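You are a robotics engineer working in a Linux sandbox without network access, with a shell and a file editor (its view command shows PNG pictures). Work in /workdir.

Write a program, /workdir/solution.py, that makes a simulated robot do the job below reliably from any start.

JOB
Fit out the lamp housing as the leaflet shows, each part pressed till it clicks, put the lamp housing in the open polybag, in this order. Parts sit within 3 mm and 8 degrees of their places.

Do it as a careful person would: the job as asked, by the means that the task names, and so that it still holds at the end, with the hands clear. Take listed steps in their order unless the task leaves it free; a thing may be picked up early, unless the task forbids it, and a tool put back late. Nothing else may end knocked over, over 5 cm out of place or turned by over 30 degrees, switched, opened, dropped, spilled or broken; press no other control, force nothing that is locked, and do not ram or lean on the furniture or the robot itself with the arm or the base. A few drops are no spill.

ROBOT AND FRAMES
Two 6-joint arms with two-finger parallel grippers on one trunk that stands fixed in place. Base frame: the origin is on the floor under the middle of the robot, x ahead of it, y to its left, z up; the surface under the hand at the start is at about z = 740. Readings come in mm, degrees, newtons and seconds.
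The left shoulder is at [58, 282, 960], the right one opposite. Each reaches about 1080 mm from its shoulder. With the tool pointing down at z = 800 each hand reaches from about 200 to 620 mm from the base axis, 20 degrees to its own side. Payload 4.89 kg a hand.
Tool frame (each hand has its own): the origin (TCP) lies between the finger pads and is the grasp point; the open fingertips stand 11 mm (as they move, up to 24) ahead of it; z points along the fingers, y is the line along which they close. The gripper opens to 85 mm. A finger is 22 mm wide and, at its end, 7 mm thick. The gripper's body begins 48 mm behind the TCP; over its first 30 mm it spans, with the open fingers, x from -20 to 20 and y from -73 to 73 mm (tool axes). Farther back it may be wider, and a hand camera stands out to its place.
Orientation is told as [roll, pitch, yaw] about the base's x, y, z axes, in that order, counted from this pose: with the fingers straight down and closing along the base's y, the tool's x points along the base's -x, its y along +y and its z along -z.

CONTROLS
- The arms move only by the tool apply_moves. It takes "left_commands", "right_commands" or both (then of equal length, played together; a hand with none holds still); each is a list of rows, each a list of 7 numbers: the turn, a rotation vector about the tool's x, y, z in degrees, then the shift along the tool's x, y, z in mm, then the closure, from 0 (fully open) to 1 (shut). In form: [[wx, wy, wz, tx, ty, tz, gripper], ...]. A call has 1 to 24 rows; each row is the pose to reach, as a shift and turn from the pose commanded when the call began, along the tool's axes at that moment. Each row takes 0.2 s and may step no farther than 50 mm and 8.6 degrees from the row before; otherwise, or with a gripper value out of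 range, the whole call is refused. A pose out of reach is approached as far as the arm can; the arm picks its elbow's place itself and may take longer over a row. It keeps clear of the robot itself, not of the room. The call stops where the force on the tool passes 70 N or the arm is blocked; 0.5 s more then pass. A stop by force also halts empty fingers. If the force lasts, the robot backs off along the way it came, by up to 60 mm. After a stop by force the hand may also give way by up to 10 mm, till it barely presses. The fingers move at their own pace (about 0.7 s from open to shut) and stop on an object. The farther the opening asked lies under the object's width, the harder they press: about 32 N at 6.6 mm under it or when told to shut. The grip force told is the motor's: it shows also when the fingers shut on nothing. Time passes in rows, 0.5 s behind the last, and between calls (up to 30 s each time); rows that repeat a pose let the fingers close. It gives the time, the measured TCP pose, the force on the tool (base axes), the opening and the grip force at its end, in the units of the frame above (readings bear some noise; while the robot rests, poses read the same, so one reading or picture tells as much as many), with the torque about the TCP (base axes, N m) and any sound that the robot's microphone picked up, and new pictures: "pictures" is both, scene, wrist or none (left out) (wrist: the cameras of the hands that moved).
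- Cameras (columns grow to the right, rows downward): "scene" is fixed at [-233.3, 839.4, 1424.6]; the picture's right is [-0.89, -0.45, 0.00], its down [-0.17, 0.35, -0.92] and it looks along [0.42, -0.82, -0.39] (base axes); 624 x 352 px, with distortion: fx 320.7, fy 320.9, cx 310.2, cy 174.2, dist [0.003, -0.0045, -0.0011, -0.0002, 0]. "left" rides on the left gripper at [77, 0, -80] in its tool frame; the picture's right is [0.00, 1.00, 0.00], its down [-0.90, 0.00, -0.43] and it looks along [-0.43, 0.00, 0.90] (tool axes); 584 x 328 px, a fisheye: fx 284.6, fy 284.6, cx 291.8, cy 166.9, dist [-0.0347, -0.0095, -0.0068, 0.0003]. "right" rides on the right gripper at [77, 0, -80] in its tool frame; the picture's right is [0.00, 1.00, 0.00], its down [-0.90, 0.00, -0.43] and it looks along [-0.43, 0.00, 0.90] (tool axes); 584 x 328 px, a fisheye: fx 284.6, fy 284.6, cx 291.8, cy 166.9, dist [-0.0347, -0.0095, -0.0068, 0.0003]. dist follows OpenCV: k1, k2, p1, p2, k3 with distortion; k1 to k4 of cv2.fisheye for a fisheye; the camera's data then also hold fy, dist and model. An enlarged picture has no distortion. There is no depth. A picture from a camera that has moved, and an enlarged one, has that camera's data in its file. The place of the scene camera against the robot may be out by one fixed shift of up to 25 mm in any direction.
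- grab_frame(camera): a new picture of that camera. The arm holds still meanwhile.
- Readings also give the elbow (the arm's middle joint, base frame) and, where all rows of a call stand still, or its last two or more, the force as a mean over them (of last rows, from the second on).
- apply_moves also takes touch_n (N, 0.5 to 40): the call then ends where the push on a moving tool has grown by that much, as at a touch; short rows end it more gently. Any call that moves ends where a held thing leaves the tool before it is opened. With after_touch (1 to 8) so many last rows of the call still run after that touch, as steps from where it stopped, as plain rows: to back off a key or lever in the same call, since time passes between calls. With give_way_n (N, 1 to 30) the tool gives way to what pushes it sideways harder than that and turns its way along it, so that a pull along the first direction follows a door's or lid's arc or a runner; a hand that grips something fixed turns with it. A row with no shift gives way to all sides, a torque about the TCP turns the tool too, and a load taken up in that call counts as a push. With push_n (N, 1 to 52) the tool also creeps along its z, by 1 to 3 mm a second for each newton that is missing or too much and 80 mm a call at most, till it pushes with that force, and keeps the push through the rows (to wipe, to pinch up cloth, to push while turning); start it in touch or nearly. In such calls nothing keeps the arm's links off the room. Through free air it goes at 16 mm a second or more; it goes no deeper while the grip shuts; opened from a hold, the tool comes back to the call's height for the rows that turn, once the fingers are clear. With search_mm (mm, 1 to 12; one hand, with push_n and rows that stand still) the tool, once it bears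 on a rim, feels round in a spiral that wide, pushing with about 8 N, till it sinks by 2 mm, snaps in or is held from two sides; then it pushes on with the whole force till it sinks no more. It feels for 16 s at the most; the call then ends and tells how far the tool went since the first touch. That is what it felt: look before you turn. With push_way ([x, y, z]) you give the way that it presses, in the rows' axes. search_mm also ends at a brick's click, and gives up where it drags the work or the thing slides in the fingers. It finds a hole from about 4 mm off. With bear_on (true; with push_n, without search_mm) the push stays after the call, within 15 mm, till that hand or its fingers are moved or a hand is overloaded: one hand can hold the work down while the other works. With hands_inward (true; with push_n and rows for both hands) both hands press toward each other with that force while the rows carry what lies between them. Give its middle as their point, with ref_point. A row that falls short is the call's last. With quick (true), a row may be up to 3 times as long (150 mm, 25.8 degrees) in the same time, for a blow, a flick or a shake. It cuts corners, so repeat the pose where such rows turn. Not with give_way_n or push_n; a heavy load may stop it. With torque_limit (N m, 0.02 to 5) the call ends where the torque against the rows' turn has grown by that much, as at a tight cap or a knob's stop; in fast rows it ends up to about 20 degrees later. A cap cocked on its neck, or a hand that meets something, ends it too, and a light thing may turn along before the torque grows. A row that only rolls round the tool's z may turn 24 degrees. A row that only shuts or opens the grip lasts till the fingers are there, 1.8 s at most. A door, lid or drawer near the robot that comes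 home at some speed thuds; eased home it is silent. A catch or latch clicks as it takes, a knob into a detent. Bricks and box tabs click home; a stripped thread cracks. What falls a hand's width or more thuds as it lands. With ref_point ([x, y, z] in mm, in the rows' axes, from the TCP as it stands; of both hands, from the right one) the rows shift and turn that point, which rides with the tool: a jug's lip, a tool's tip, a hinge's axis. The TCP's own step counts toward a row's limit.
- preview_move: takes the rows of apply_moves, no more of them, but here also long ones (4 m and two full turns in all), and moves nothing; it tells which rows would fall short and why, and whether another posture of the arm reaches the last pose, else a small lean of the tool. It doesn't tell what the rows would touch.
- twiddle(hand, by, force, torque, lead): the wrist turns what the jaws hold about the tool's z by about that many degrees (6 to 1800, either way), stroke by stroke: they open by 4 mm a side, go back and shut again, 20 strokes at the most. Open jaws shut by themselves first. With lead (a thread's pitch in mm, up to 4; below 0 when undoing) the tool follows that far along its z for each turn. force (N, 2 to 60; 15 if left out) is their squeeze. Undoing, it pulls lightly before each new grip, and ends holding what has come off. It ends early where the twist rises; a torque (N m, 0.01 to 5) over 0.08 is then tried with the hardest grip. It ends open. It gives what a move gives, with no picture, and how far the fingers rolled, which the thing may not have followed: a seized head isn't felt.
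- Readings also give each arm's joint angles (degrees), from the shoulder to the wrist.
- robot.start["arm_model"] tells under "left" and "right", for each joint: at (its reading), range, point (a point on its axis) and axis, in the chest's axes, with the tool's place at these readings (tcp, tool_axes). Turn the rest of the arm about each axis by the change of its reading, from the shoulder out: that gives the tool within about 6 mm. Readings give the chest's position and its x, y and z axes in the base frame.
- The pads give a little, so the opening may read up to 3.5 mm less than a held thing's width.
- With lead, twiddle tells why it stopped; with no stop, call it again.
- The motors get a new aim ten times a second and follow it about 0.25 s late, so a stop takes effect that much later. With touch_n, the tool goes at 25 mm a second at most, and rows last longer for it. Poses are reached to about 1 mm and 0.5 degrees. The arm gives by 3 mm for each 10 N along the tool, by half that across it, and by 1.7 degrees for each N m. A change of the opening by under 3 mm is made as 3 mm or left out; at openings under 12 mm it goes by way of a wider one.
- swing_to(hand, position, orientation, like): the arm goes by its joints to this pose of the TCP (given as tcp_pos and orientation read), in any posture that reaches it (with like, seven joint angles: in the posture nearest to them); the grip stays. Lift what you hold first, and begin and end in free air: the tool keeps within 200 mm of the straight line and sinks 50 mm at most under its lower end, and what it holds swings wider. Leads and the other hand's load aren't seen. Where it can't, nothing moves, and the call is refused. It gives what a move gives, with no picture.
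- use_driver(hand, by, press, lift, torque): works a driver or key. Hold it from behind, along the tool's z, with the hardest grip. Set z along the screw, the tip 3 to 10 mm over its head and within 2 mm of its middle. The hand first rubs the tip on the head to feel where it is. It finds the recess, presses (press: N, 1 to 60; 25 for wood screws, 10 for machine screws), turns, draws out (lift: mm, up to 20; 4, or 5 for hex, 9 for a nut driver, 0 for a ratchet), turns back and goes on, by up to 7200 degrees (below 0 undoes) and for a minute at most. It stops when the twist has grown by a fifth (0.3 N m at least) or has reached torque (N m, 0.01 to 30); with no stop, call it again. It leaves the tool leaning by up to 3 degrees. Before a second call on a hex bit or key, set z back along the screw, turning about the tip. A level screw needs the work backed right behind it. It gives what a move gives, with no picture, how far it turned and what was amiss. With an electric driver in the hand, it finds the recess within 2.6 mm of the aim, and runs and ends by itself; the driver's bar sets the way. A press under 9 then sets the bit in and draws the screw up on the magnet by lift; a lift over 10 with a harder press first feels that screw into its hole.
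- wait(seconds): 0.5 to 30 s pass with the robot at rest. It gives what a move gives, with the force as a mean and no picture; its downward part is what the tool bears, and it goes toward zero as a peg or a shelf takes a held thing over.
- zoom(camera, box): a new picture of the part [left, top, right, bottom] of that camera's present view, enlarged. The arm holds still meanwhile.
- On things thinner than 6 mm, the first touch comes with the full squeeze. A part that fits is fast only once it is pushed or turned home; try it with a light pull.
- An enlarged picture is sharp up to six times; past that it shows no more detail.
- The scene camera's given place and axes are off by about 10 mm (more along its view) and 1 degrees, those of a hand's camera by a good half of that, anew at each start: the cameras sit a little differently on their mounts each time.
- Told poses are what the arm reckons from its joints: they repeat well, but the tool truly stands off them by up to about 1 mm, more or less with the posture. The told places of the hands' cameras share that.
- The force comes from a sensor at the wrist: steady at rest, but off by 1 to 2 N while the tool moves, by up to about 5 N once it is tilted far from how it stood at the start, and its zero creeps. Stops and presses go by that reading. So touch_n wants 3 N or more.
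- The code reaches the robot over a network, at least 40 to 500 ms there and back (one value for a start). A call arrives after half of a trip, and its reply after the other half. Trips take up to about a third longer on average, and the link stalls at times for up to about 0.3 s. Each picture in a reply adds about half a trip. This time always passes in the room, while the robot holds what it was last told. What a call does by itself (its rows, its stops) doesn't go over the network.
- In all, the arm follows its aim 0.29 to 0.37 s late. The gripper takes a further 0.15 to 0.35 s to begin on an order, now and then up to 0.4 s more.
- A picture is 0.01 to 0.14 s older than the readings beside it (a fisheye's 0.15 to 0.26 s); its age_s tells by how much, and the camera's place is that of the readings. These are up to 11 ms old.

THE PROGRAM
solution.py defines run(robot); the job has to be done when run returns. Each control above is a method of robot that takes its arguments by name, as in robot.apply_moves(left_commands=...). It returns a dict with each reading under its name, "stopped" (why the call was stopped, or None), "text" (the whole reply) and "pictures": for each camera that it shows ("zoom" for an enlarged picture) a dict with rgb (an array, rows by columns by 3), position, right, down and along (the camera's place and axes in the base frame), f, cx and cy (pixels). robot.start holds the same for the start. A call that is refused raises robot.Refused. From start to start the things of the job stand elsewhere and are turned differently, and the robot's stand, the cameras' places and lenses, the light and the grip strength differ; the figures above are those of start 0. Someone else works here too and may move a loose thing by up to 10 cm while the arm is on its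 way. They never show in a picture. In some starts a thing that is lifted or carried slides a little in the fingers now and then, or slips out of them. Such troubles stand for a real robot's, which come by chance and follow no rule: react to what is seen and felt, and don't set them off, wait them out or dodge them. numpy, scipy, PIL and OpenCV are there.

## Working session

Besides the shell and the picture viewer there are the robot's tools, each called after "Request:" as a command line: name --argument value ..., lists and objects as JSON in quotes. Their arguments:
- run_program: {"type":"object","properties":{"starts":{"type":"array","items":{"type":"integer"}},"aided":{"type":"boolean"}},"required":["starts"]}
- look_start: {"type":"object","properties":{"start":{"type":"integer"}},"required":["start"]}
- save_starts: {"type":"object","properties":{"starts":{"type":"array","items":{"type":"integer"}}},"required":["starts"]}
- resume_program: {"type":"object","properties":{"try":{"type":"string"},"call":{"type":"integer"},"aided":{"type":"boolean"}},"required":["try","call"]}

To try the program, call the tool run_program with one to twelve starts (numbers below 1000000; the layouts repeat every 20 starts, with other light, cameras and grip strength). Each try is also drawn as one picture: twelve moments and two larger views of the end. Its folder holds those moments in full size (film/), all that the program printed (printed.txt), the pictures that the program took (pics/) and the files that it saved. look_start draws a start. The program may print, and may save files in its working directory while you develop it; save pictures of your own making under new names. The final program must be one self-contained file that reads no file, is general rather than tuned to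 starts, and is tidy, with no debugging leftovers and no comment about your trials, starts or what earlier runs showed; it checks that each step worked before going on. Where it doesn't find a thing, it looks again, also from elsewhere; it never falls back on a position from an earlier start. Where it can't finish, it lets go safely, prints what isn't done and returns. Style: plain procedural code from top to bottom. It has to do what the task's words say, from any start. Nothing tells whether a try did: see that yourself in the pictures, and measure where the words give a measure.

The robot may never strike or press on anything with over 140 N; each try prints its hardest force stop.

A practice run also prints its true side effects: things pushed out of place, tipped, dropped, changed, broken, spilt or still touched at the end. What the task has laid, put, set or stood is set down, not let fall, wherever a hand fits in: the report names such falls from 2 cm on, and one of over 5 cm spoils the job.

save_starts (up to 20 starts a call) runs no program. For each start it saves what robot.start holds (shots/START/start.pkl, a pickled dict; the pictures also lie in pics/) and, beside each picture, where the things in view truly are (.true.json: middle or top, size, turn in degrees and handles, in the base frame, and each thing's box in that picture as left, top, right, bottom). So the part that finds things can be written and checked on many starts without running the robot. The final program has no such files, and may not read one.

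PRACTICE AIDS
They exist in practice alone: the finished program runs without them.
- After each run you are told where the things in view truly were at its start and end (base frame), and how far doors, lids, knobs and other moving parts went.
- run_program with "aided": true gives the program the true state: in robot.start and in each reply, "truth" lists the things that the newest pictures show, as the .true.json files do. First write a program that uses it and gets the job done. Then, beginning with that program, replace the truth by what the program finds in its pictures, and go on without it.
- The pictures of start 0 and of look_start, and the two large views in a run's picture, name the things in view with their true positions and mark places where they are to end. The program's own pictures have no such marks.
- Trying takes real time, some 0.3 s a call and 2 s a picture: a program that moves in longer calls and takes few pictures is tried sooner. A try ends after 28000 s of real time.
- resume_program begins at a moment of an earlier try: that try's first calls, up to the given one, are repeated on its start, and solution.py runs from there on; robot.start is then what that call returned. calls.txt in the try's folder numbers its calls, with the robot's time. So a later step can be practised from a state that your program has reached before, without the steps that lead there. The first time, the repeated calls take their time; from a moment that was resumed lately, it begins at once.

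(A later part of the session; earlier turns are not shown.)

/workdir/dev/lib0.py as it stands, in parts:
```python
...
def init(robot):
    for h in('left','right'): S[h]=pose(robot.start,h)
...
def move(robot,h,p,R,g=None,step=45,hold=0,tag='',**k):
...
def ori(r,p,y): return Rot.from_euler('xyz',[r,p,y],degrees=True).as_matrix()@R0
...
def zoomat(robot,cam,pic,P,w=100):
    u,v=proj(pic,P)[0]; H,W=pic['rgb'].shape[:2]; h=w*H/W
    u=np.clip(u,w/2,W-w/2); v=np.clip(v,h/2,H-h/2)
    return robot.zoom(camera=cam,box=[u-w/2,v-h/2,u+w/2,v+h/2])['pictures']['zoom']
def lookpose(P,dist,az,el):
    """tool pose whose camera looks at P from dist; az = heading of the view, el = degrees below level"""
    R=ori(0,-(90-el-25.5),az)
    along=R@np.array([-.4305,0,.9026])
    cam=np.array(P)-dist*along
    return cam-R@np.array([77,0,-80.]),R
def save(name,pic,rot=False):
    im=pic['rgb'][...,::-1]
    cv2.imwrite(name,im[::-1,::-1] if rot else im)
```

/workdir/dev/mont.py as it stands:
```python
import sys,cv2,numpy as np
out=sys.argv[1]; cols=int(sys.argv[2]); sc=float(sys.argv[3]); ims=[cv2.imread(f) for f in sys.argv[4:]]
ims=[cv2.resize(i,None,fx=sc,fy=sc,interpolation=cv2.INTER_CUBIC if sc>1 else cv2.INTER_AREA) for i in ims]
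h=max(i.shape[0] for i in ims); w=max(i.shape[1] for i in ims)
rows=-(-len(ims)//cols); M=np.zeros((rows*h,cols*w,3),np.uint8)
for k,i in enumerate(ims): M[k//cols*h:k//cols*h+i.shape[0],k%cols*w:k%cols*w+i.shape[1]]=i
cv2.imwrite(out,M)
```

Request:
run_program --starts '[0]'

```text
start 0: the program ran to its end; ended at 12 s after 11 calls; force stops 0; side effects: none; picture: runs/005_start0/film.png
truly, at the start (base frame, mm): spring clip middle [637.0, 334.0, 747.0], turned -128.0 degrees; spring clip middle [560.0, 12.0, 747.0], turned -160.0 degrees; cable grommet middle [842.0, 173.0, 749.0], turned -3.0 degrees; terminal block middle [537.0, 101.0, 748.0], turned 16.0 degrees; terminal cover middle [748.0, 328.0, 751.0], turned 179.0 degrees; lamp driver middle [784.0, 206.0, 751.0], turned -82.0 degrees; lamp housing middle [712.0, 0.0, 802.0], turned -90.0 degrees; open polybag middle [712.0, -290.0, 779.0]
truly, at the end (base frame, mm): spring clip middle [637.0, 334.0, 747.0], turned -128.0 degrees; spring clip middle [560.0, 12.0, 747.0], turned -160.0 degrees; cable grommet middle [842.0, 173.0, 749.0], turned -3.0 degrees; terminal block middle [537.0, 101.0, 748.0], turned 16.0 degrees; terminal cover middle [748.0, 328.0, 751.0], turned 179.0 degrees; lamp driver middle [784.0, 206.0, 751.0], turned -82.0 degrees; lamp housing middle [712.0, 0.0, 802.0], turned -90.0 degrees; open polybag middle [712.0, -290.0, 779.0]; leaflet middle [1008.0, 41.0, 873.0], turned -82.0 degrees
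 t 1.7 right [519.8, -400.4, 1149.4] [0.3, 0.0, 0.0] F [-0.2, -0.1, -0.2] open 85.0 0.0  
 t 4.3 left [739.4, 20.6, 1061.0] [0.1, -34.7, 8.0] F [0.6, -0.5, 2.5] open 85.0 0.1  
 t 6.4 left [870.1, 100.6, 1000.2] [-0.2, -39.3, 8.4] F [1.0, -1.0, 2.0] open 85.0 0.0  
 t 9.4 left [835.6, -44.9, 905.6] [-0.2, -39.6, 8.2] F [0.8, -1.4, 2.7] open 85.0 0.0  
 t 11.0 left [838.5, -44.7, 905.4] [-0.2, -39.6, 8.2] F [0.7, -1.2, 2.5] open 85.0 0.0
```

```bash
cd /workdir; d=$(ls -d runs/* | tail -1); python3 dev/mont.py v/m.png 4 0.8 $d/a?.png $d/l0.png
```

```text
(no output)
```

View /workdir/v/m.png

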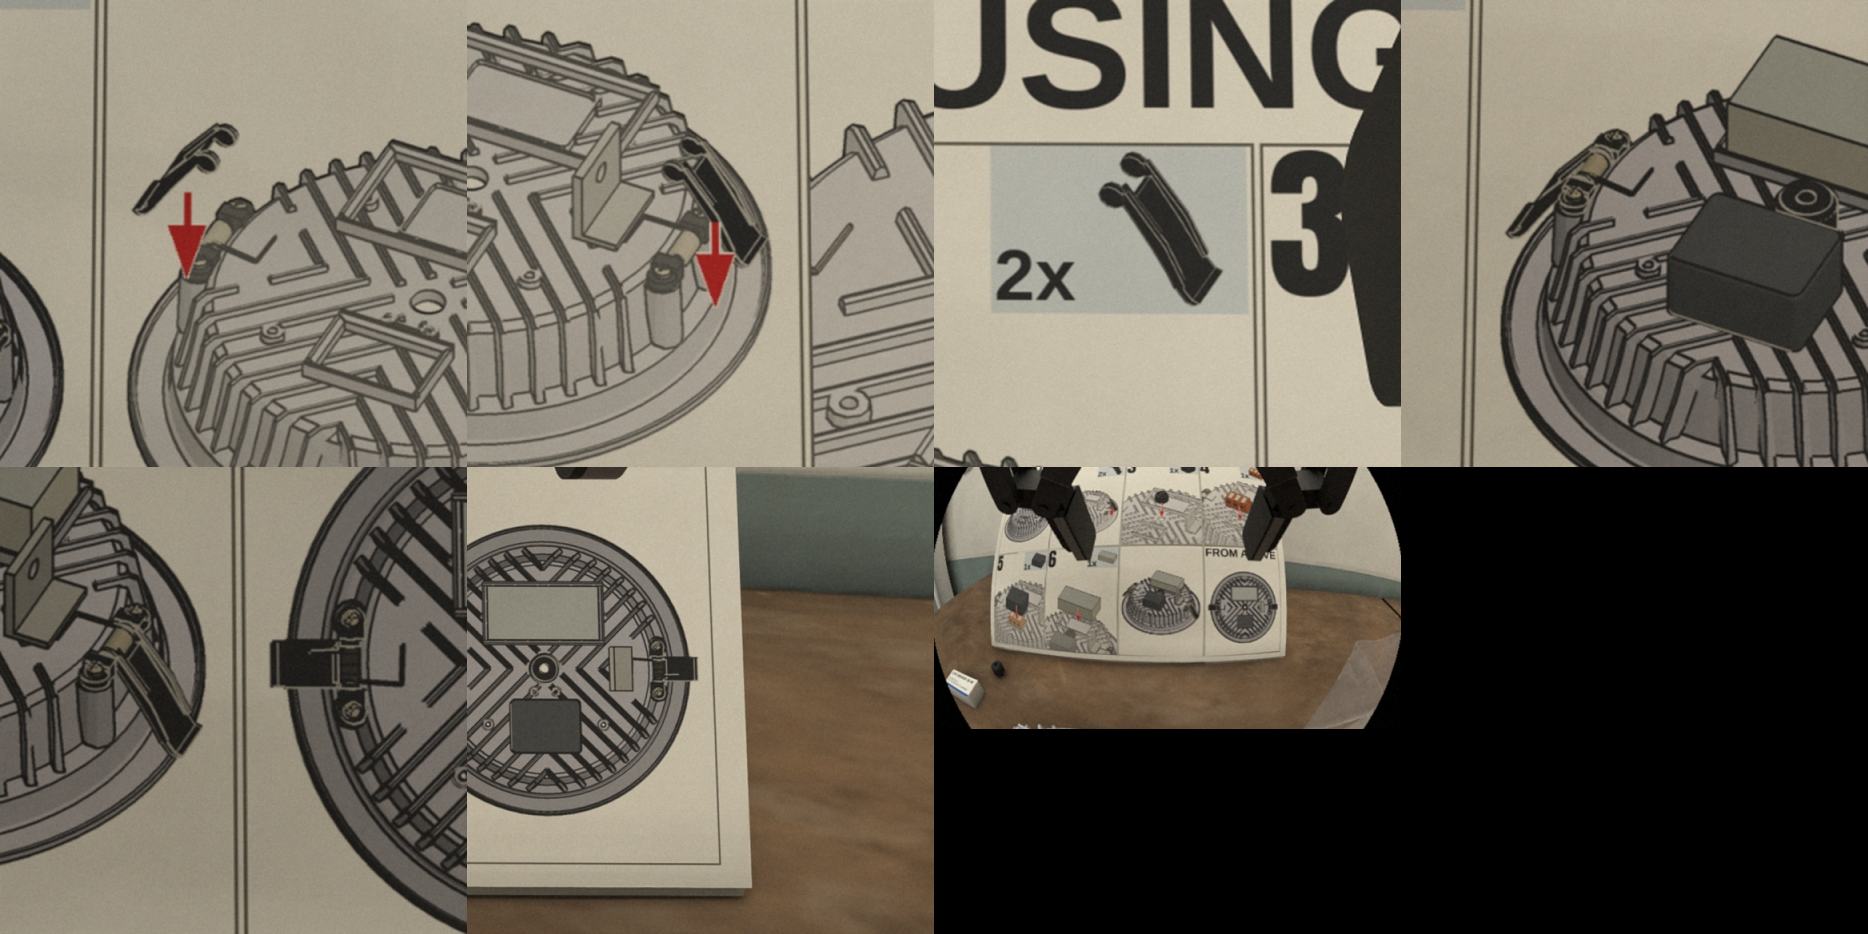

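```bash
cd /workdir
cat > dev/e4.py <<'E'
import pickle
LOG=[]
def shot(robot,name,P,d,az,el,w,h='left'):
    p,R=lookpose(P,d,az,el)
    r=move(robot,h,p,R,pictures='wrist',hold=4,tag=name)
    pic=r['pictures'][h]
    z=zoomat(robot,h,pic,P,w)
    save(name+'.png',z,True)
    LOG.append(dict(name=name,hand=h,fish=pic,zoom=z,tcp=r[h+'_tcp_pos'],ori=r[h+'_orientation'],q=r[h+'_joint angles']))
    return pic
def run(robot):
    init(robot)
    move(robot,'right',[520,-400,1150],ori(0,0,0))
    H=np.array([712,0,800.])
    for i,(az,el,d) in enumerate([(0,64,260),(0,85,240),(0,45,230),(-45,64,230),(-90,64,260),(-90,85,230),(-90,45,230),(-135,64,230),(45,64,230),(90,64,230)]):
        shot(robot,f'h{i}',H,d,az,el,230)
    move(robot,'left',[650,100,950],ori(0,0,0))
    shot(robot,'p0',[712,0,808],170,0,64,110)
    shot(robot,'p1',[675,0,808],170,0,64,110)
    shot(robot,'p2',[750,0,808],170,0,64,150)
    shot(robot,'p3',[712,-45,815],190,0,50,110)
    shot(robot,'g0',[842,173,749],170,0,25,98)
    shot(robot,'g1',[842,173,749],170,0,64,98)
    move(robot,'left',[650,100,900],ori(0,0,0))
    shot(robot,'b0',[537,101,748],170,-74,35,110)
    shot(robot,'b1',[537,101,748],170,16,64,110)
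    shot(robot,'b2',[537,101,748],170,96,45,110)
    shot(robot,'v0',[748,328,751],180,0,35,130)
    shot(robot,'v1',[748,328,751],180,-90,45,130)
    shot(robot,'d0',[784,206,751],190,-45,50,150)
    move(robot,'left',[500,300,1050],ori(0,0,0))
    for i,(az,el,d) in enumerate([(0,64,260),(0,85,240),(45,45,230),(90,64,260),(-45,64,230)]):
        shot(robot,f'r{i}',H,d,az,el,230,'right')
    shot(robot,'bag0',[712,-290,780],400,0,80,260,'right')
    shot(robot,'bag1',[712,-290,780],400,0,45,260,'right')
    pickle.dump(LOG,open('log.pkl','wb'))
E
cat dev/lib0.py dev/e4.py > solution.py
```

```text
(no output)
```

Request:
run_program --starts '[0]' --aided true

```text
start 0: the program ran to its end; ended at 107 s after 63 calls; force stops 0; side effects: none; picture: runs/006_start0/film.png
truly, at the start (base frame, mm): spring clip middle [637.0, 334.0, 747.0], turned -128.0 degrees; spring clip middle [560.0, 12.0, 747.0], turned -160.0 degrees; cable grommet middle [842.0, 173.0, 749.0], turned -3.0 degrees; terminal block middle [537.0, 101.0, 748.0], turned 16.0 degrees; terminal cover middle [748.0, 328.0, 751.0], turned 179.0 degrees; lamp driver middle [784.0, 206.0, 751.0], turned -82.0 degrees; lamp housing middle [712.0, 0.0, 802.0], turned -90.0 degrees; open polybag middle [712.0, -290.0, 779.0]
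truly, at the end (base frame, mm): spring clip middle [637.0, 334.0, 747.0], turned -128.0 degrees; spring clip middle [560.0, 12.0, 747.0], turned -160.0 degrees; cable grommet middle [842.0, 173.0, 749.0], turned -3.0 degrees; terminal block middle [537.0, 101.0, 748.0], turned 16.0 degrees; terminal cover middle [748.0, 328.0, 751.0], turned 179.0 degrees; lamp driver middle [784.0, 206.0, 751.0], turned -82.0 degrees; lamp housing middle [712.0, 0.0, 802.0], turned -90.0 degrees; open polybag middle [712.0, -290.0, 779.0]
0.1, 20.5, -89.8] F [0.7, -0.7, -0.7] open 85.0 0.0  
h6 t 22.0 left [712.2, 63.5, 913.7] [-0.1, -19.4, -89.8] F [-0.2, 0.5, 0.8] open 85.0 0.1  
h7 t 25.3 left [728.7, 16.6, 927.9] [0.2, -0.5, -134.8] F [0.4, 0.4, -0.3] open 85.0 0.0  
 t 28.7 left [712.6, 0.2, 928.2] [0.1, -0.7, -44.9] F [0.6, 0.3, -0.1] open 85.0 0.0  
h8 t 32.7 left [695.9, -16.3, 927.6] [0.0, -0.5, 45.1] F [0.7, 0.1, 0.2] open 85.0 0.0  
h9 t 35.8 left [712.1, -22.6, 927.6] [-0.1, -0.5, 90.0] F [-0.1, 0.0, 0.1] open 85.0 0.0  
 t 39.2 left [650.1, 100.4, 950.2] [0.2, -0.1, 0.0] F [0.3, -0.3, -0.3] open 85.0 0.0  
p0 t 41.6 left [714.8, -0.1, 882.2] [-0.1, -0.6, 0.1] F [0.3, 0.0, 0.2] open 85.0 0.2  
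p1 t 43.6 left [678.4, 0.5, 881.9] [-0.1, -0.6, 0.2] F [0.4, 0.1, -0.3] open 85.0 0.1  
p2 t 45.9 left [753.7, 0.5, 882.0] [-0.1, -0.6, 0.2] F [0.1, 0.1, -0.2] open 85.0 0.1  
p3 t 48.1 left [684.7, -44.5, 902.6] [-0.2, -14.5, 0.2] F [0.3, -0.6, 0.9] open 85.0 0.2  
g0 t 51.2 left [798.2, 173.6, 808.3] [0.1, -39.6, -0.2] F [0.8, -0.6, 3.1] open 85.0 0.0  
g1 t 54.1 left [845.7, 173.4, 822.3] [0.0, -0.3, -0.1] F [0.2, 0.1, -0.1] open 85.0 0.1  
 t 56.1 left [649.6, 100.1, 900.0] [-0.1, -0.2, 0.0] F [0.3, 0.1, 0.0] open 85.0 0.0  
b0 t 59.7 left [528.3, 132.6, 814.2] [0.1, -29.5, -74.0] F [0.3, 0.5, 2.0] open 85.0 0.0  
b1 t 63.9 left [540.0, 101.8, 821.3] [0.0, -0.7, 16.2] F [0.3, 0.1, 0.0] open 85.0 0.1  
b2 t 68.0 left [539.7, 80.7, 818.5] [0.0, -19.6, 96.1] F [0.8, -0.7, -0.9] open 85.0 0.0  
v0 t 72.4 left [707.3, 328.2, 823.0] [0.1, -29.7, 0.0] F [0.5, -0.6, 2.3] open 85.0 0.1  
v1 t 76.8 left [748.2, 356.1, 828.5] [-0.1, -19.6, -89.8] F [-0.4, 0.4, 1.1] open 85.0 0.0  
d0 t 79.8 left [765.3, 226.2, 838.4] [-0.1, -14.7, -44.9] F [0.1, 0.2, 1.0] open 85.0 0.0  
 t 82.5 left [500.0, 300.4, 1049.7] [-0.2, -0.2, 0.0] F [0.3, 0.3, -0.6] open 85.0 0.1  
r0 t 86.2 right [676.0, 0.1, 954.0] [0.0, -0.5, -0.1] F [-0.2, -0.6, 0.6] open 85.0 0.0  
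r1 t 88.7 right [735.3, 0.1, 936.9] [-0.2, 20.6, -0.1] F [0.3, -0.7, 0.2] open 85.0 0.1  
r2 t 92.2 right [667.2, -44.8, 912.8] [-0.2, -19.1, 45.1] F [0.7, 0.1, 0.3] open 85.0 0.0  
r3 t 95.4 right [712.4, -36.5, 954.5] [0.2, -0.6, 89.7] F [-0.5, -0.3, -0.7] open 85.0 0.1  
r4 t 100.7 right [696.0, 16.4, 927.3] [-0.2, -0.5, -44.9] F [0.2, -0.9, 0.5] open 85.0 0.1  
bag0 t 104.1 right [695.3, -290.1, 1076.2] [-0.1, 15.5, 0.1] F [0.5, -0.1, -0.5] open 85.0 0.0  
bag1 t 107.0 right [528.2, -289.5, 1013.5] [0.0, -19.5, 0.1] F [0.5, 0.6, 0.1] open 85.0 0.1
```

```bash
cd /workdir; d=$(ls -d runs/* | tail -1); python3 dev/mont.py v/m.png 4 0.8 $d/p?.png $d/g?.png $d/b[02].png $d/v0.png $d/d0.png $d/bag?.png
```

```text
(no output)
```

View /workdir/v/m.png

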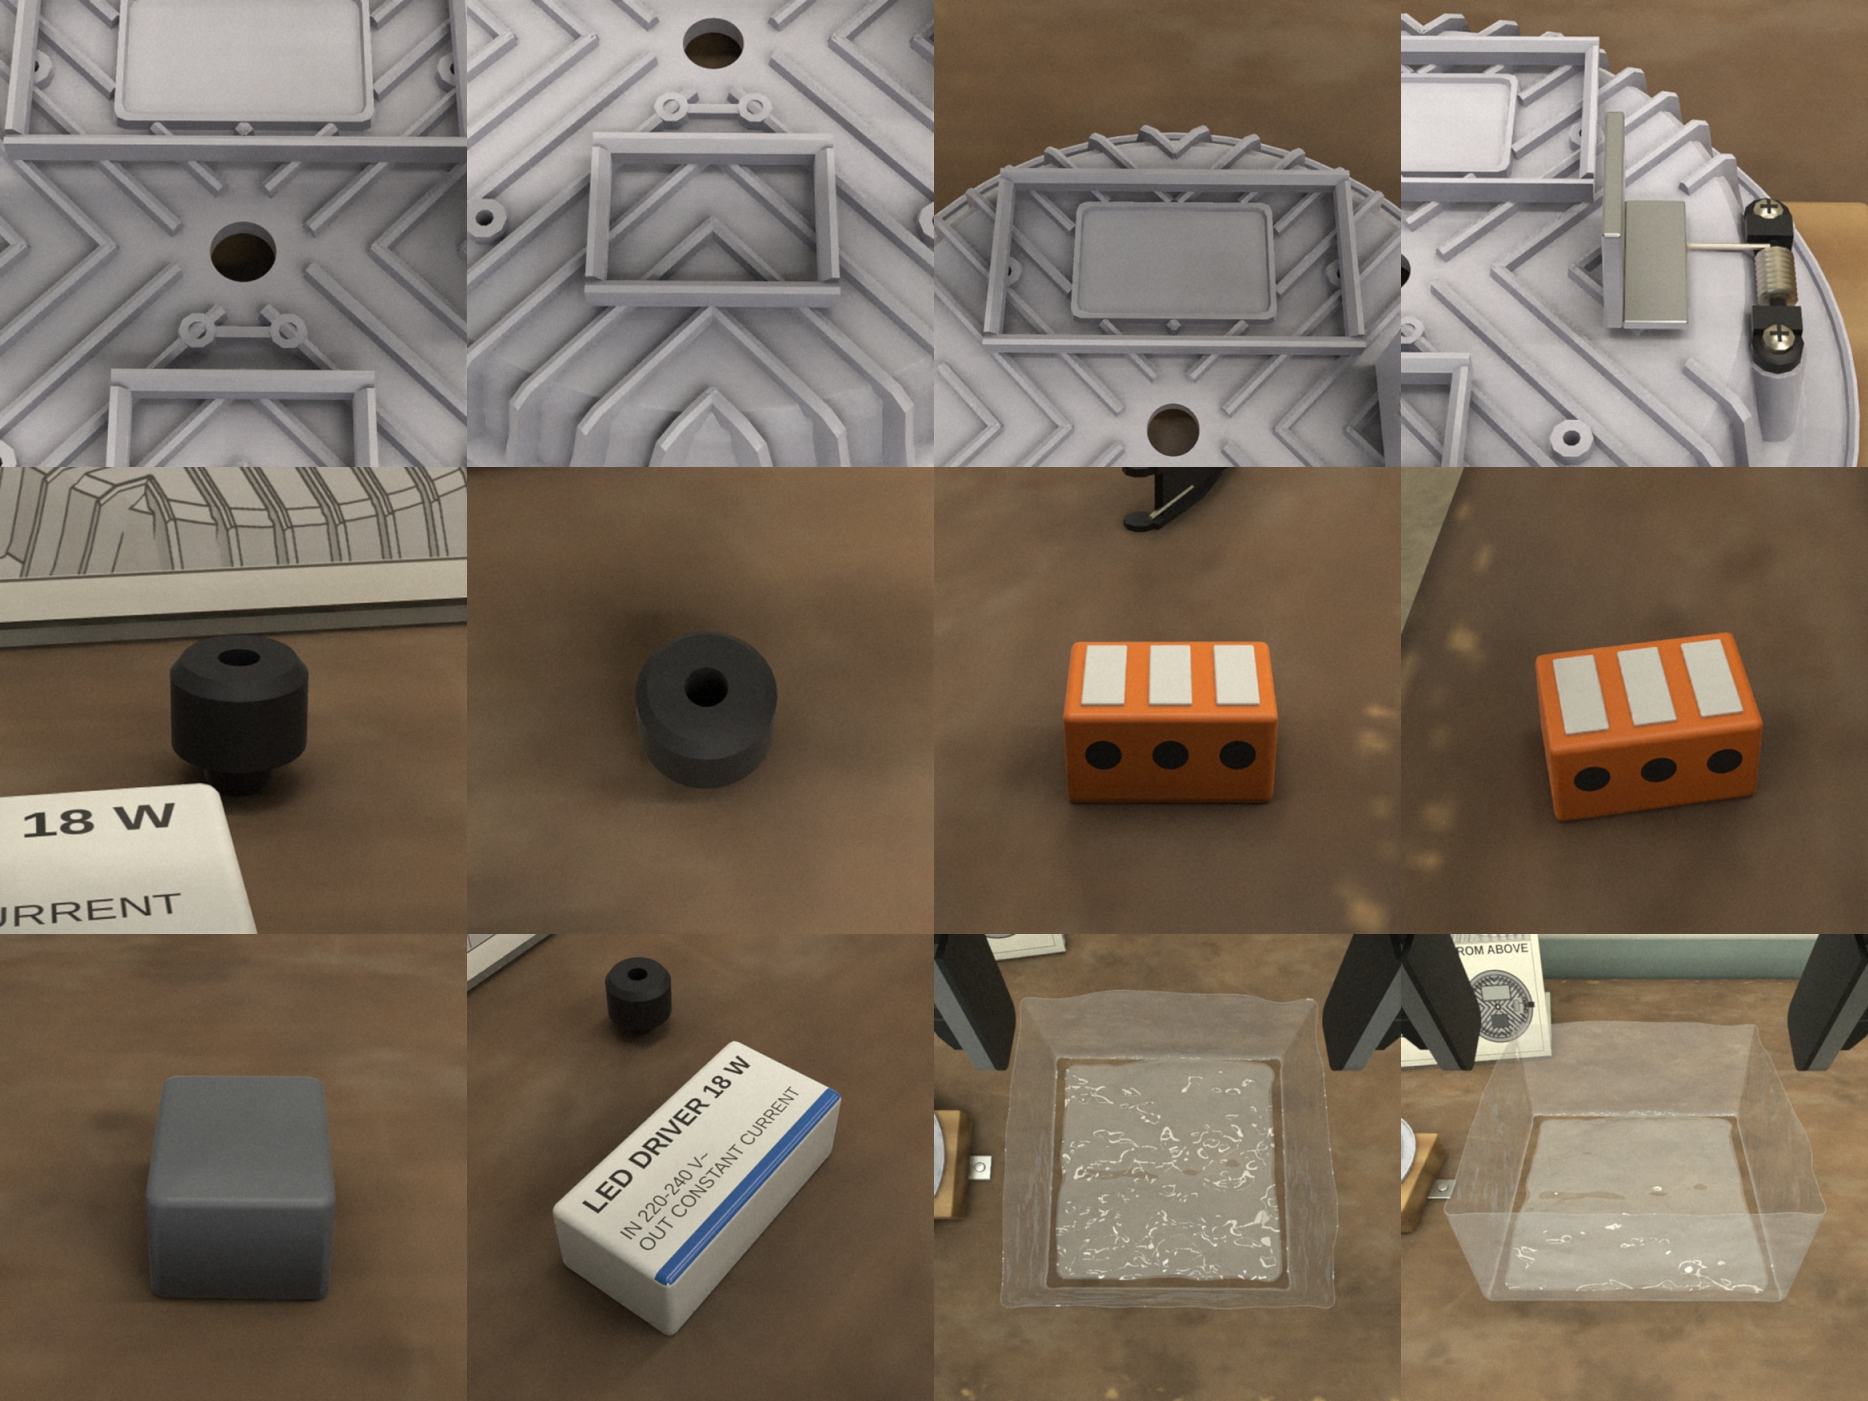

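```bash
cd /workdir; cat > dev/ba.py <<'E'
import pickle,numpy as np,cv2,sys,itertools
from scipy.spatial.transform import Rotation as Rot
from scipy.optimize import least_squares
def cam(pic,c):
    R=np.c_[pic['right'],pic['down'],pic['along']]; u,s,vt=np.linalg.svd(R); R=u@vt
    return np.array(pic['position'])+R@c[:3], R@Rot.from_rotvec(c[3:6],degrees=True).as_matrix()
def proj(pic,c,P):
    p,R=cam(pic,c); d=(np.atleast_2d(P)-p)@R
    return np.c_[pic['cx']+pic['f']*d[:,0]/d[:,2],pic['cy']+pic['f']*d[:,1]/d[:,2]]
def rays(pic,c,uv):
    p,R=cam(pic,c); uv=np.atleast_2d(uv); d=np.c_[(uv[:,0]-pic['cx'])/pic['f'],(uv[:,1]-pic['cy'])/pic['f'],np.ones(len(uv))]@R.T
    return p,d/np.linalg.norm(d,axis=1)[:,None]
def tri(obs,c):
    A=np.zeros((3,3));b=np.zeros(3)
    for pic,uv in obs:
        p,d=rays(pic,c,uv); M=np.eye(3)-np.outer(d[0],d[0]); A+=M;b+=M@p
    return np.linalg.solve(A,b)
def ortho(pic,c,x0,y0,z,half,res):
    g=np.arange(-half,half+1e-6,res); X,Y=np.meshgrid(x0-g,y0-g,indexing='ij')
    uv=proj(pic,c,np.c_[X.ravel(),Y.ravel(),np.full(X.size,z)]).astype(np.float32).reshape(*X.shape,2)
    return cv2.remap(pic['rgb'],uv,None,cv2.INTER_CUBIC),uv
if __name__=='__main__':
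    L=pickle.load(open('runs/006_start0/log.pkl','rb'))
    for pre in 'hr':
        V=[l['zoom'] for l in L if l['name'][0]==pre]
        c=np.zeros(6)
        # planar features: screw heads and hole by template matching in rectified views
        pts=np.array([[712+14,70,805],[712-14,70,805],[712+14,-70,805],[712-14,-70,805],[712,0,805.]])
        ims=[ortho(v,c,712,0,805,100,.4)[0] for v in V]
        cv2.imwrite(f'v/o{pre}.png',np.vstack([np.hstack(ims[i:i+5]) for i in range(0,len(ims),5)])[...,::-1])
        print([round(v['f']) for v in V])
E
python3 dev/ba.py; python3 dev/mont.py v/m.png 1 0.7 v/oh.png
```

```text
[664, 663, 664, 664, 664, 663, 663, 663, 664, 663]
[663, 663, 663, 664, 664]
```

View /workdir/v/m.png

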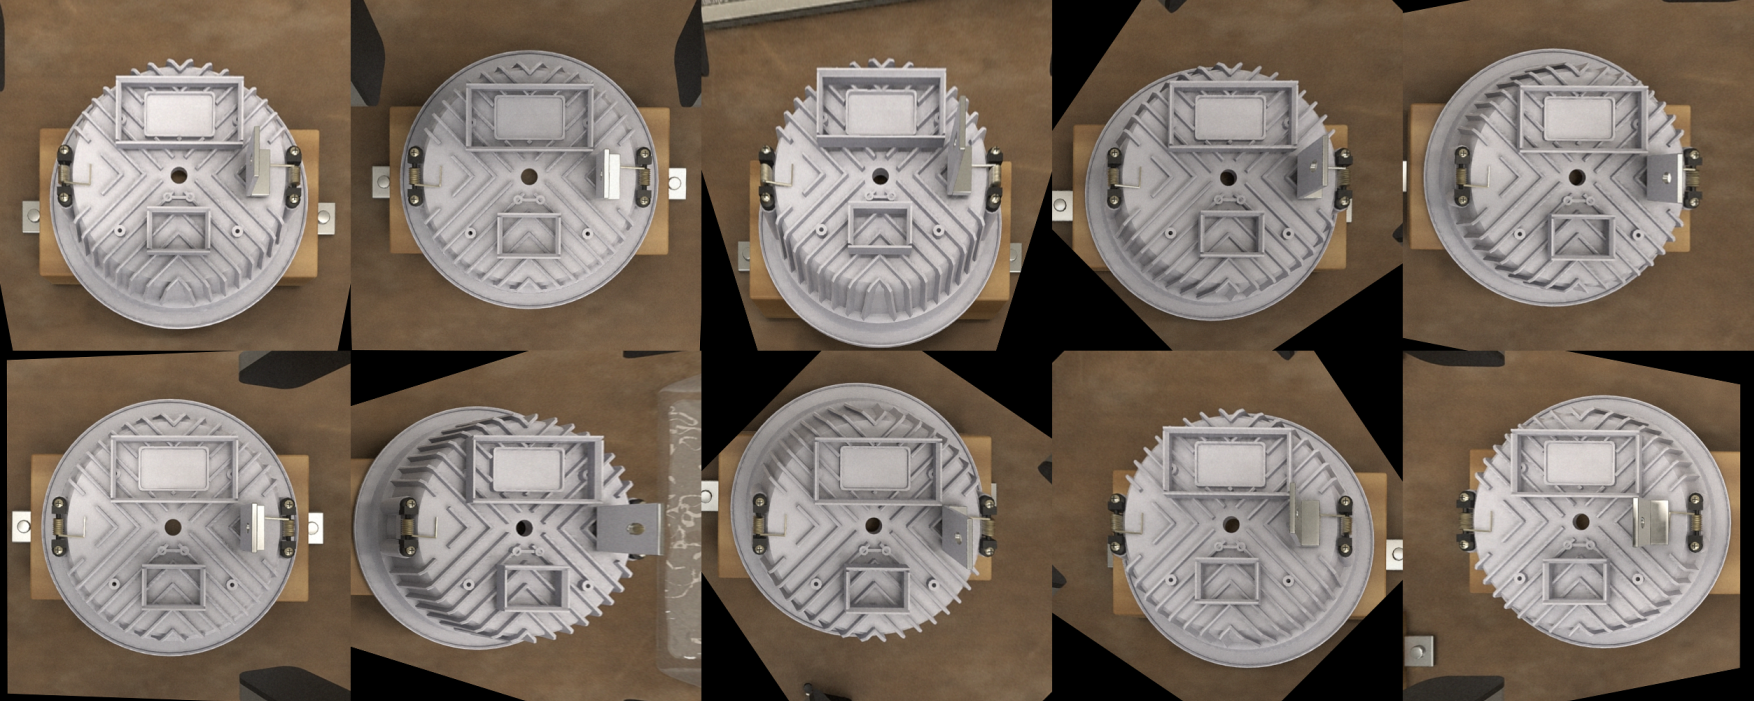

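```bash
cd /workdir; cat > dev/ba2.py <<'E'
import sys; sys.path.insert(0,'dev')
from ba import *
np.set_printoptions(precision=2,suppress=True,linewidth=150)
res=.1
def templ(kind):
    g=np.arange(-40,41)*res; X,Y=np.meshgrid(g,g); r=np.hypot(X,Y)
    if kind=='screw':
        t=np.where(r<2.7,1.,0.); t[(np.maximum(abs(X),abs(Y))<1.7)&(np.minimum(abs(X),abs(Y))<.4)]=0
    else: t=np.where(r<1.4,0.,1.)[12:-12,12:-12]
    return cv2.GaussianBlur(t.astype(np.float32),(0,0),2.5)
def find(v,c,P,kind,rad):
    t=templ(kind); half=rad+len(t)//2*res
    im,uv=ortho(v,c,P[0],P[1],P[2],half,res)
    g=np.log(im.astype(np.float32).mean(2)+20)
    m=cv2.matchTemplate(g,t,cv2.TM_CCOEFF_NORMED); i,j=np.unravel_index(m.argmax(),m.shape)
    return uv[i+len(t)//2,j+len(t)//2],m.max()
def calib(V,c=None):
    pts=np.array([[712+14,66,805],[712-14,66,805],[712+14,-66,805],[712-14,-66,805],[712-32,33.5,806],[712-32,-33.5,806.]])
    kinds=['screw']*4+['boss']*2
    c=np.zeros(6)
    for rad in (6,2,1):
        obs=[]
        for i,v in enumerate(V):
            for k in range(6):
                uv,s=find(v,c,pts[k],kinds[k],rad)
                if s>.6: obs.append((i,k,uv,s))
        def f(x): return np.concatenate([(proj(V[i],x[:6],x[6:].reshape(-1,3)[k])[0]-uv)*240/V[i]['f'] for i,k,uv,s in obs])
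        r=least_squares(f,np.r_[c,pts.ravel()],loss='soft_l1',f_scale=.2); c=r.x[:6]; pts=r.x[6:].reshape(-1,3)
    e=r.fun.reshape(-1,2)
    print(len(obs),'c',c,'rms',np.sqrt((e**2).mean())); print(pts-[712,0,0])
    print([np.round(np.mean([e[n] for n,o in enumerate(obs) if o[0]==i],0),2).tolist() for i in range(len(V))])
    print('sd',np.sqrt(np.diag(np.linalg.inv(r.jac.T@r.jac)))[:9]*.2)
    return c,pts
if __name__=='__main__':
    L=pickle.load(open('runs/006_start0/log.pkl','rb'))
    for pre in 'hr':
        V=[l['zoom'] for l in L if l['name'][0]==pre]
        c,pts=calib(V); np.save(f'dev/c_{pre}.npy',c)
    for l in L[::4]:
        R=Rot.from_euler('xyz',l['ori'],degrees=True).as_matrix()@np.diag([-1,1,-1]); print(l['hand'],R.T@(l['fish']['position']-np.array(l['tcp'])),R.T@l['fish']['along']*100,l['zoom']['position']-l['fish']['position'])
E
python3 dev/ba2.py
```

```text
27 c [ 0.87  4.88 -7.37  0.8   0.21 -0.22] rms 0.1429254610970073
[[    14.2      66.66    808.04]
 [ 10367.12  10597.04 -10654.28]
 [ -1803.08  -7290.74  -1751.47]
 [   -13.18    -67.21    808.08]
 [   -32.46     33.96    808.74]
 [   -32.62    -34.47    808.78]]
[[-0.01, -0.16], [-0.12, 0.02], [0.12, 0.01], [-0.04, -0.11], [-0.02, 0.03], [-0.32, 0.03], [0.21, 0.05], [0.12, -0.17], [-0.22, 0.02], [0.13, 0.21]]Traceback (most recent call last):
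  File "/workdir/dev/ba2.py", line 38, in <module>
    c,pts=calib(V); np.save(f'dev/c_{pre}.npy',c)
          ~~~~~^^^
  File "/workdir/dev/ba2.py", line 32, in calib
    print('sd',np.sqrt(np.diag(np.linalg.inv(r.jac.T@r.jac)))[:9]*.2)
                               ~~~~~~~~~~~~~^^^^^^^^^^^^^^^
    ainv = _umath_linalg.inv(a, signature=signature)
    raise LinAlgError("Singular matrix")
numpy.linalg.LinAlgError: Singular matrix
```

```bash
cd /workdir; cat > dev/t1.py <<'E'
import sys; sys.path.insert(0,'dev')
from ba import *
L=pickle.load(open('runs/006_start0/log.pkl','rb'))
V=[l['zoom'] for l in L if l['name'][0]=='h']
c=np.array([0.87,4.88,-7.37,0.8,0.21,-0.22])
pts=np.array([[712+14,66.7,808],[712-14,66.7,808],[712+14,-66.7,808],[712-14,-66.7,808],[712-32.5,34,808.7],[712,0,807.]])
cv2.imwrite('v/m.png',np.vstack([np.hstack([ortho(v,c,*p,7,.1)[0] for v in V]) for p in pts])[...,::-1])
E
python3 dev/t1.py
```

```text
(no output)
```

View /workdir/v/m.png

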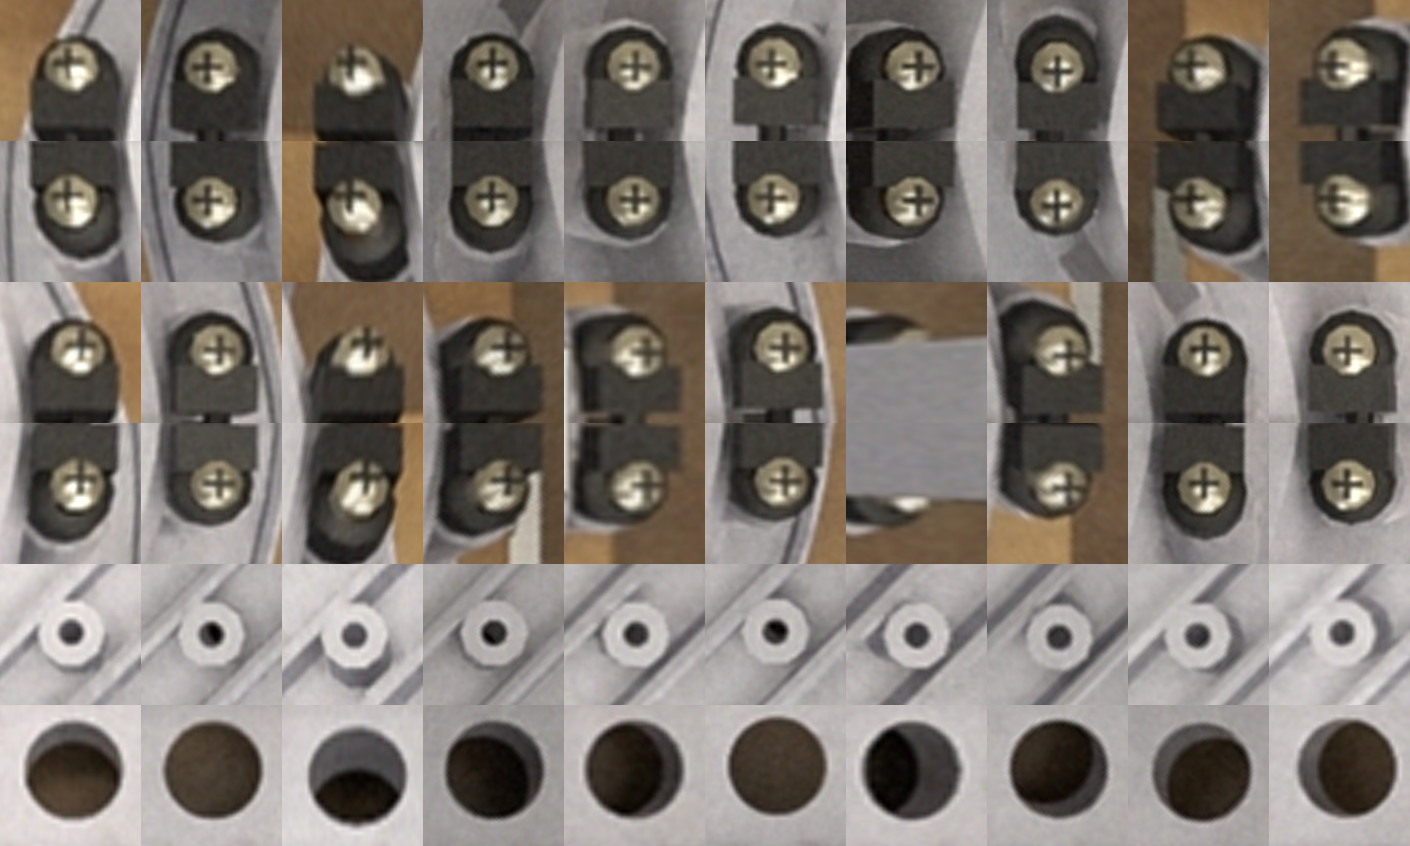

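```bash
cd /workdir; python3 - <<'E'
import re
s=open('dev/ba2.py').read()
s=s.replace("""        t=np.where(r<2.7,1.,0.); t[(np.maximum(abs(X),abs(Y))<1.7)&(np.minimum(abs(X),abs(Y))<.4)]=0
""","""        t=np.where(r<2.7,1.,0.); t[(np.maximum(abs(X),abs(Y))<1.7)&(np.minimum(abs(X),abs(Y))<.4)]=0.4
    elif kind=='cross':
        t=np.where((np.maximum(abs(X),abs(Y))<1.7)&(np.minimum(abs(X),abs(Y))<.4),0.,1.)[26:-26,26:-26]
""")
s=s.replace("66,805","66.7,808").replace("33.5,806","34,808.7")
s=s.replace("kinds[k],rad)","kinds[k] if rad>2 or k>3 else 'cross',rad)").replace("(6,2,1)","(7,3,1.2,1)").replace("s>.6","s>.5")
open('dev/ba2.py','w').write(s)
E
python3 dev/ba2.py
```

```text
  File "/workdir/dev/ba2.py", line 20
    pts=np.array([[712+14,66.7,808],[712-14,66.7,808],[712+14,-66.7,808],[712-14,-66.7,808],[712-32,34,808.7],[712-32,-34,808.7.]])
                                                                                                                                ^
SyntaxError: invalid syntax
```

```bash
cd /workdir; sed -i 's/808.7\.\]/808.7]/' dev/ba2.py; python3 dev/ba2.py
```

```text
58 c [ 0.54  4.97 -5.31  0.84  0.29  0.01] rms 0.14440323280844494
[[ 14.43  66.23 808.78]
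 [-12.48  66.37 808.74]
 [ 13.82 -66.96 808.57]
 [-13.11 -66.84 808.57]
 [-32.06  33.78 808.62]
 [-32.44 -34.07 808.58]]
[[0.01, -0.1], [-0.16, 0.04], [0.22, 0.08], [-0.03, -0.14], [0.01, 0.01], [-0.32, 0.07], [0.15, 0.07], [0.14, -0.19], [-0.18, -0.01], [0.1, 0.15]]
sd [0.51 0.43 2.56 0.1  0.12 0.3  0.4  0.69 0.23]
28 c [-0.47 -0.35 -9.75  0.82  0.19 -0.56] rms 0.07359538903507898
[[ 12.71  66.84 810.48]
 [-14.35  66.63 810.6 ]
 [ 13.67 -66.72 810.9 ]
 [-13.35 -66.88 810.87]
 [-33.6   33.64 810.45]
 [-33.1  -34.36 810.85]]
[[0.06, -0.09], [0.01, 0.01], [0.03, 0.01], [-0.06, -0.03], [-0.04, 0.08]]
sd [0.87 0.66 3.93 0.14 0.19 0.61 0.68 1.14 0.36]
left [ 76.41   0.19 -79.27] [-43.06  -0.03  90.25] [0. 0. 0.]
left [ 77.14   0.6  -79.05] [-43.04  -0.04  90.26] [0. 0. 0.]
left [ 76.67   0.14 -79.27] [-43.05  -0.15  90.26] [0.  0.1 0. ]
left [ 76.67   0.43 -79.11] [-43.09  -0.15  90.24] [0. 0. 0.]
left [ 77.19   0.5  -79.06] [-42.99  -0.04  90.28] [0. 0. 0.]
left [ 77.52   0.31 -79.51] [-42.99  -0.09  90.28] [-0.1  0.   0. ]
right [ 77.29   0.6  -80.63] [-43.1   -0.18  90.23] [ 0.  -0.1  0. ]
right [ 77.61  -0.23 -80.42] [-43.04  -0.02  90.26] [0. 0. 0.]
```

```bash
cd /workdir; cat > dev/t2.py <<'E'
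import sys,json,glob; sys.path.insert(0,'dev')
from ba2 import *
def load(f):
    p=json.load(open(f[:-4]+'.json')); p={k:(np.array(v) if isinstance(v,list) else v) for k,v in p.items()}; p['rgb']=cv2.imread(f)[...,::-1].copy(); return p
L=pickle.load(open('runs/006_start0/log.pkl','rb'))
Z4=[load(f) for f in sorted(glob.glob('runs/004_start0/pics/*zoom.png'))]
if __name__=='__main__':
  for mode in (0,1):
    V=[l['zoom'] for l in L if l['name'][0] in 'hp']
    if mode:
        for l in L:
            R=Rot.from_euler('xyz',l['ori'],degrees=True).as_matrix()@np.diag([-1,1,-1]); l['zoom']['position']=l['tcp']+R@[77,0,-80]
    else: V+=Z4[3:9]
    c,pts=calib(V)
    if not mode: np.save('dev/c_h.npy',c)
E
python3 dev/t2.py
```

```text
75 c [ 0.27  4.7  -6.16  0.77  0.35 -0.14] rms 0.1569124984738123
[[ 14.35  66.5  808.73]
 [-12.68  66.56 808.7 ]
 [ 14.05 -67.17 808.67]
 [-12.99 -67.09 808.68]
 [-32.27  33.79 808.62]
 [-32.43 -34.3  808.65]]
[[-0.03, -0.11], [-0.15, 0.05], [0.23, 0.12], [-0.02, -0.09], [0.01, -0.01], [-0.26, 0.12], [0.18, 0.06], [0.2, -0.18], [-0.2, -0.04], [0.09, 0.11], nan, [0.81, 0.06], nan, [0.09, -0.11], [0.06, 0.16], [-0.08, -0.03], [0.08, 0.06], [-0.17, 0.02], [-0.31, -0.27], [0.01, -0.05]]
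sd [0.23 0.25 0.26 0.06 0.06 0.07 0.09 0.07 0.14]
62 c [ 0.38  4.85 -6.2   0.76  0.33 -0.22] rms 0.1384643990036832
[[ 13.95  66.29 809.82]
 [-13.1   66.31 809.83]
 [ 13.73 -67.26 809.98]
 [-13.25 -67.22 809.94]
 [-32.6   33.49 809.82]
 [-32.72 -34.47 809.87]]
[[-0.05, 0.08], [-0.22, 0.13], [0.19, -0.11], [-0.14, -0.08], [0.23, -0.05], [-0.01, -0.05], [0.03, 0.31], [-0.1, 0.04], [0.13, 0.01], [-0.05, -0.11], nan, [0.36, -0.08], nan, [0.01, 0.04]]
sd [0.37 0.36 0.61 0.08 0.09 0.14 0.17 0.2  0.23]
numpy/_core/fromnumeric.py:3860: RuntimeWarning: Mean of empty slice.
  return _methods._mean(a, axis=axis, dtype=dtype,
numpy/_core/_methods.py:144: RuntimeWarning: invalid value encountered in scalar divide
  ret = ret.dtype.type(ret / rcount)
```

```bash
cd /workdir; cat > dev/t3.py <<'E'
import sys; sys.path.insert(0,'dev')
from t2 import *
c=np.load('dev/c_h.npy'); O=np.array([712.68,-.3,0])
D={l['name']:l['zoom'] for l in L}
def plane(v,P,a,b,ha,hb,res,step=5,gain=1,c=c):
    ga=np.arange(-ha,ha+1e-6,res); gb=np.arange(-hb,hb+1e-6,res); A,B=np.meshgrid(ga,-gb)
    uv=proj(v,c,np.array(P)+A.reshape(-1,1)*np.array(a)+B.reshape(-1,1)*np.array(b)).astype(np.float32).reshape(*A.shape,2)
    im=cv2.remap(v['rgb'],uv,None,cv2.INTER_CUBIC)[...,::-1].copy()
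    if gain!=1: im=(255*(im/255.)**(1/gain)).astype(np.uint8)
    o=im.copy()
    for k in range(-int(ha//step),int(ha//step)+1):
        x=int(round((k*step+ha)/res)); cv2.line(o,(x,0),(x,im.shape[0]),(0,0,255) if k==0 else (0,255,0),1); cv2.putText(im,str(k*step),(x-8,10),0,.35,(255,255,0))
    for k in range(-int(hb//step),int(hb//step)+1):
        y=int(round((-k*step+hb)/res)); cv2.line(o,(0,y),(im.shape[1],y),(0,0,255) if k==0 else (0,255,0),1); cv2.putText(im,str(k*step),(0,y+4),0,.35,(255,255,0))
    return cv2.addWeighted(im,.75,o,.25,0)
if __name__=='__main__':
    # height of rims: photo-consistency of edges
    for name,cx,cy,ha,hb in(('block rim',-33,0,13,18),('driver rim corner',22,34,5,5),('driver pad',37,0,14,22),('hole',0,0,6,6),('tab foot',0,-48,10,3)):
        sc=[]
        zs=np.arange(803,820,.25)
        for z in zs:
            ims=[]
            for n in ['h0','h1','h3','h4','h5','h7','h8','h9']:
                g=plane(D[n],O+[cx,cy,z],[0,-1,0],[1,0,0],hb,ha,.25,step=500).mean(2).astype(np.float32)
                g=cv2.GaussianBlur(g,(0,0),1)-cv2.GaussianBlur(g,(0,0),4); ims.append(g/g.std())
            sc.append(np.mean(ims,0).std())
        sc=np.array(sc); print(name,[(zs[i],round(float(sc[i]),2)) for i in range(1,len(zs)-1) if sc[i]>sc[i-1] and sc[i]>sc[i+1]])
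    a=plane(D['p1'],O+[-33,0,813],[0,-1,0],[1,0,0],22,22,.08,gain=1)
    b=plane(D['p2'],O+[36,0,813],[0,-1,0],[1,0,0],44,22,.08)
    s=plane(Z4[7],O+[0,66.8,808.5],[1,0,0],[0,-1,0],22,22,.08)
    e=plane(Z4[5],O+[0,66.8+4,805],[1,0,0],[0,0,1],22,22,.08)
    f=plane(D['p3'],O+[-12,-45,820],[0,-1,0],[0,0,1],22,22,.08)
    cv2.imwrite('v/m.png',np.vstack([np.hstack([a,b,a[:,:1]]),np.hstack([s,e,f])]))
E
python3 dev/t3.py
```

```text
block rim [(np.float64(804.5), 0.4), (np.float64(808.5), 0.61), (np.float64(813.75), 0.69)]
driver rim corner [(np.float64(803.5), 0.32), (np.float64(813.5), 0.74)]
driver pad [(np.float64(808.75), 0.85)]
hole [(np.float64(806.25), 0.94), (np.float64(817.75), 0.37)]
tab foot [(np.float64(804.0), 0.39), (np.float64(805.5), 0.38), (np.float64(809.5), 0.48), (np.float64(812.25), 0.45), (np.float64(816.0), 0.51), (np.float64(819.0), 0.48)]
```

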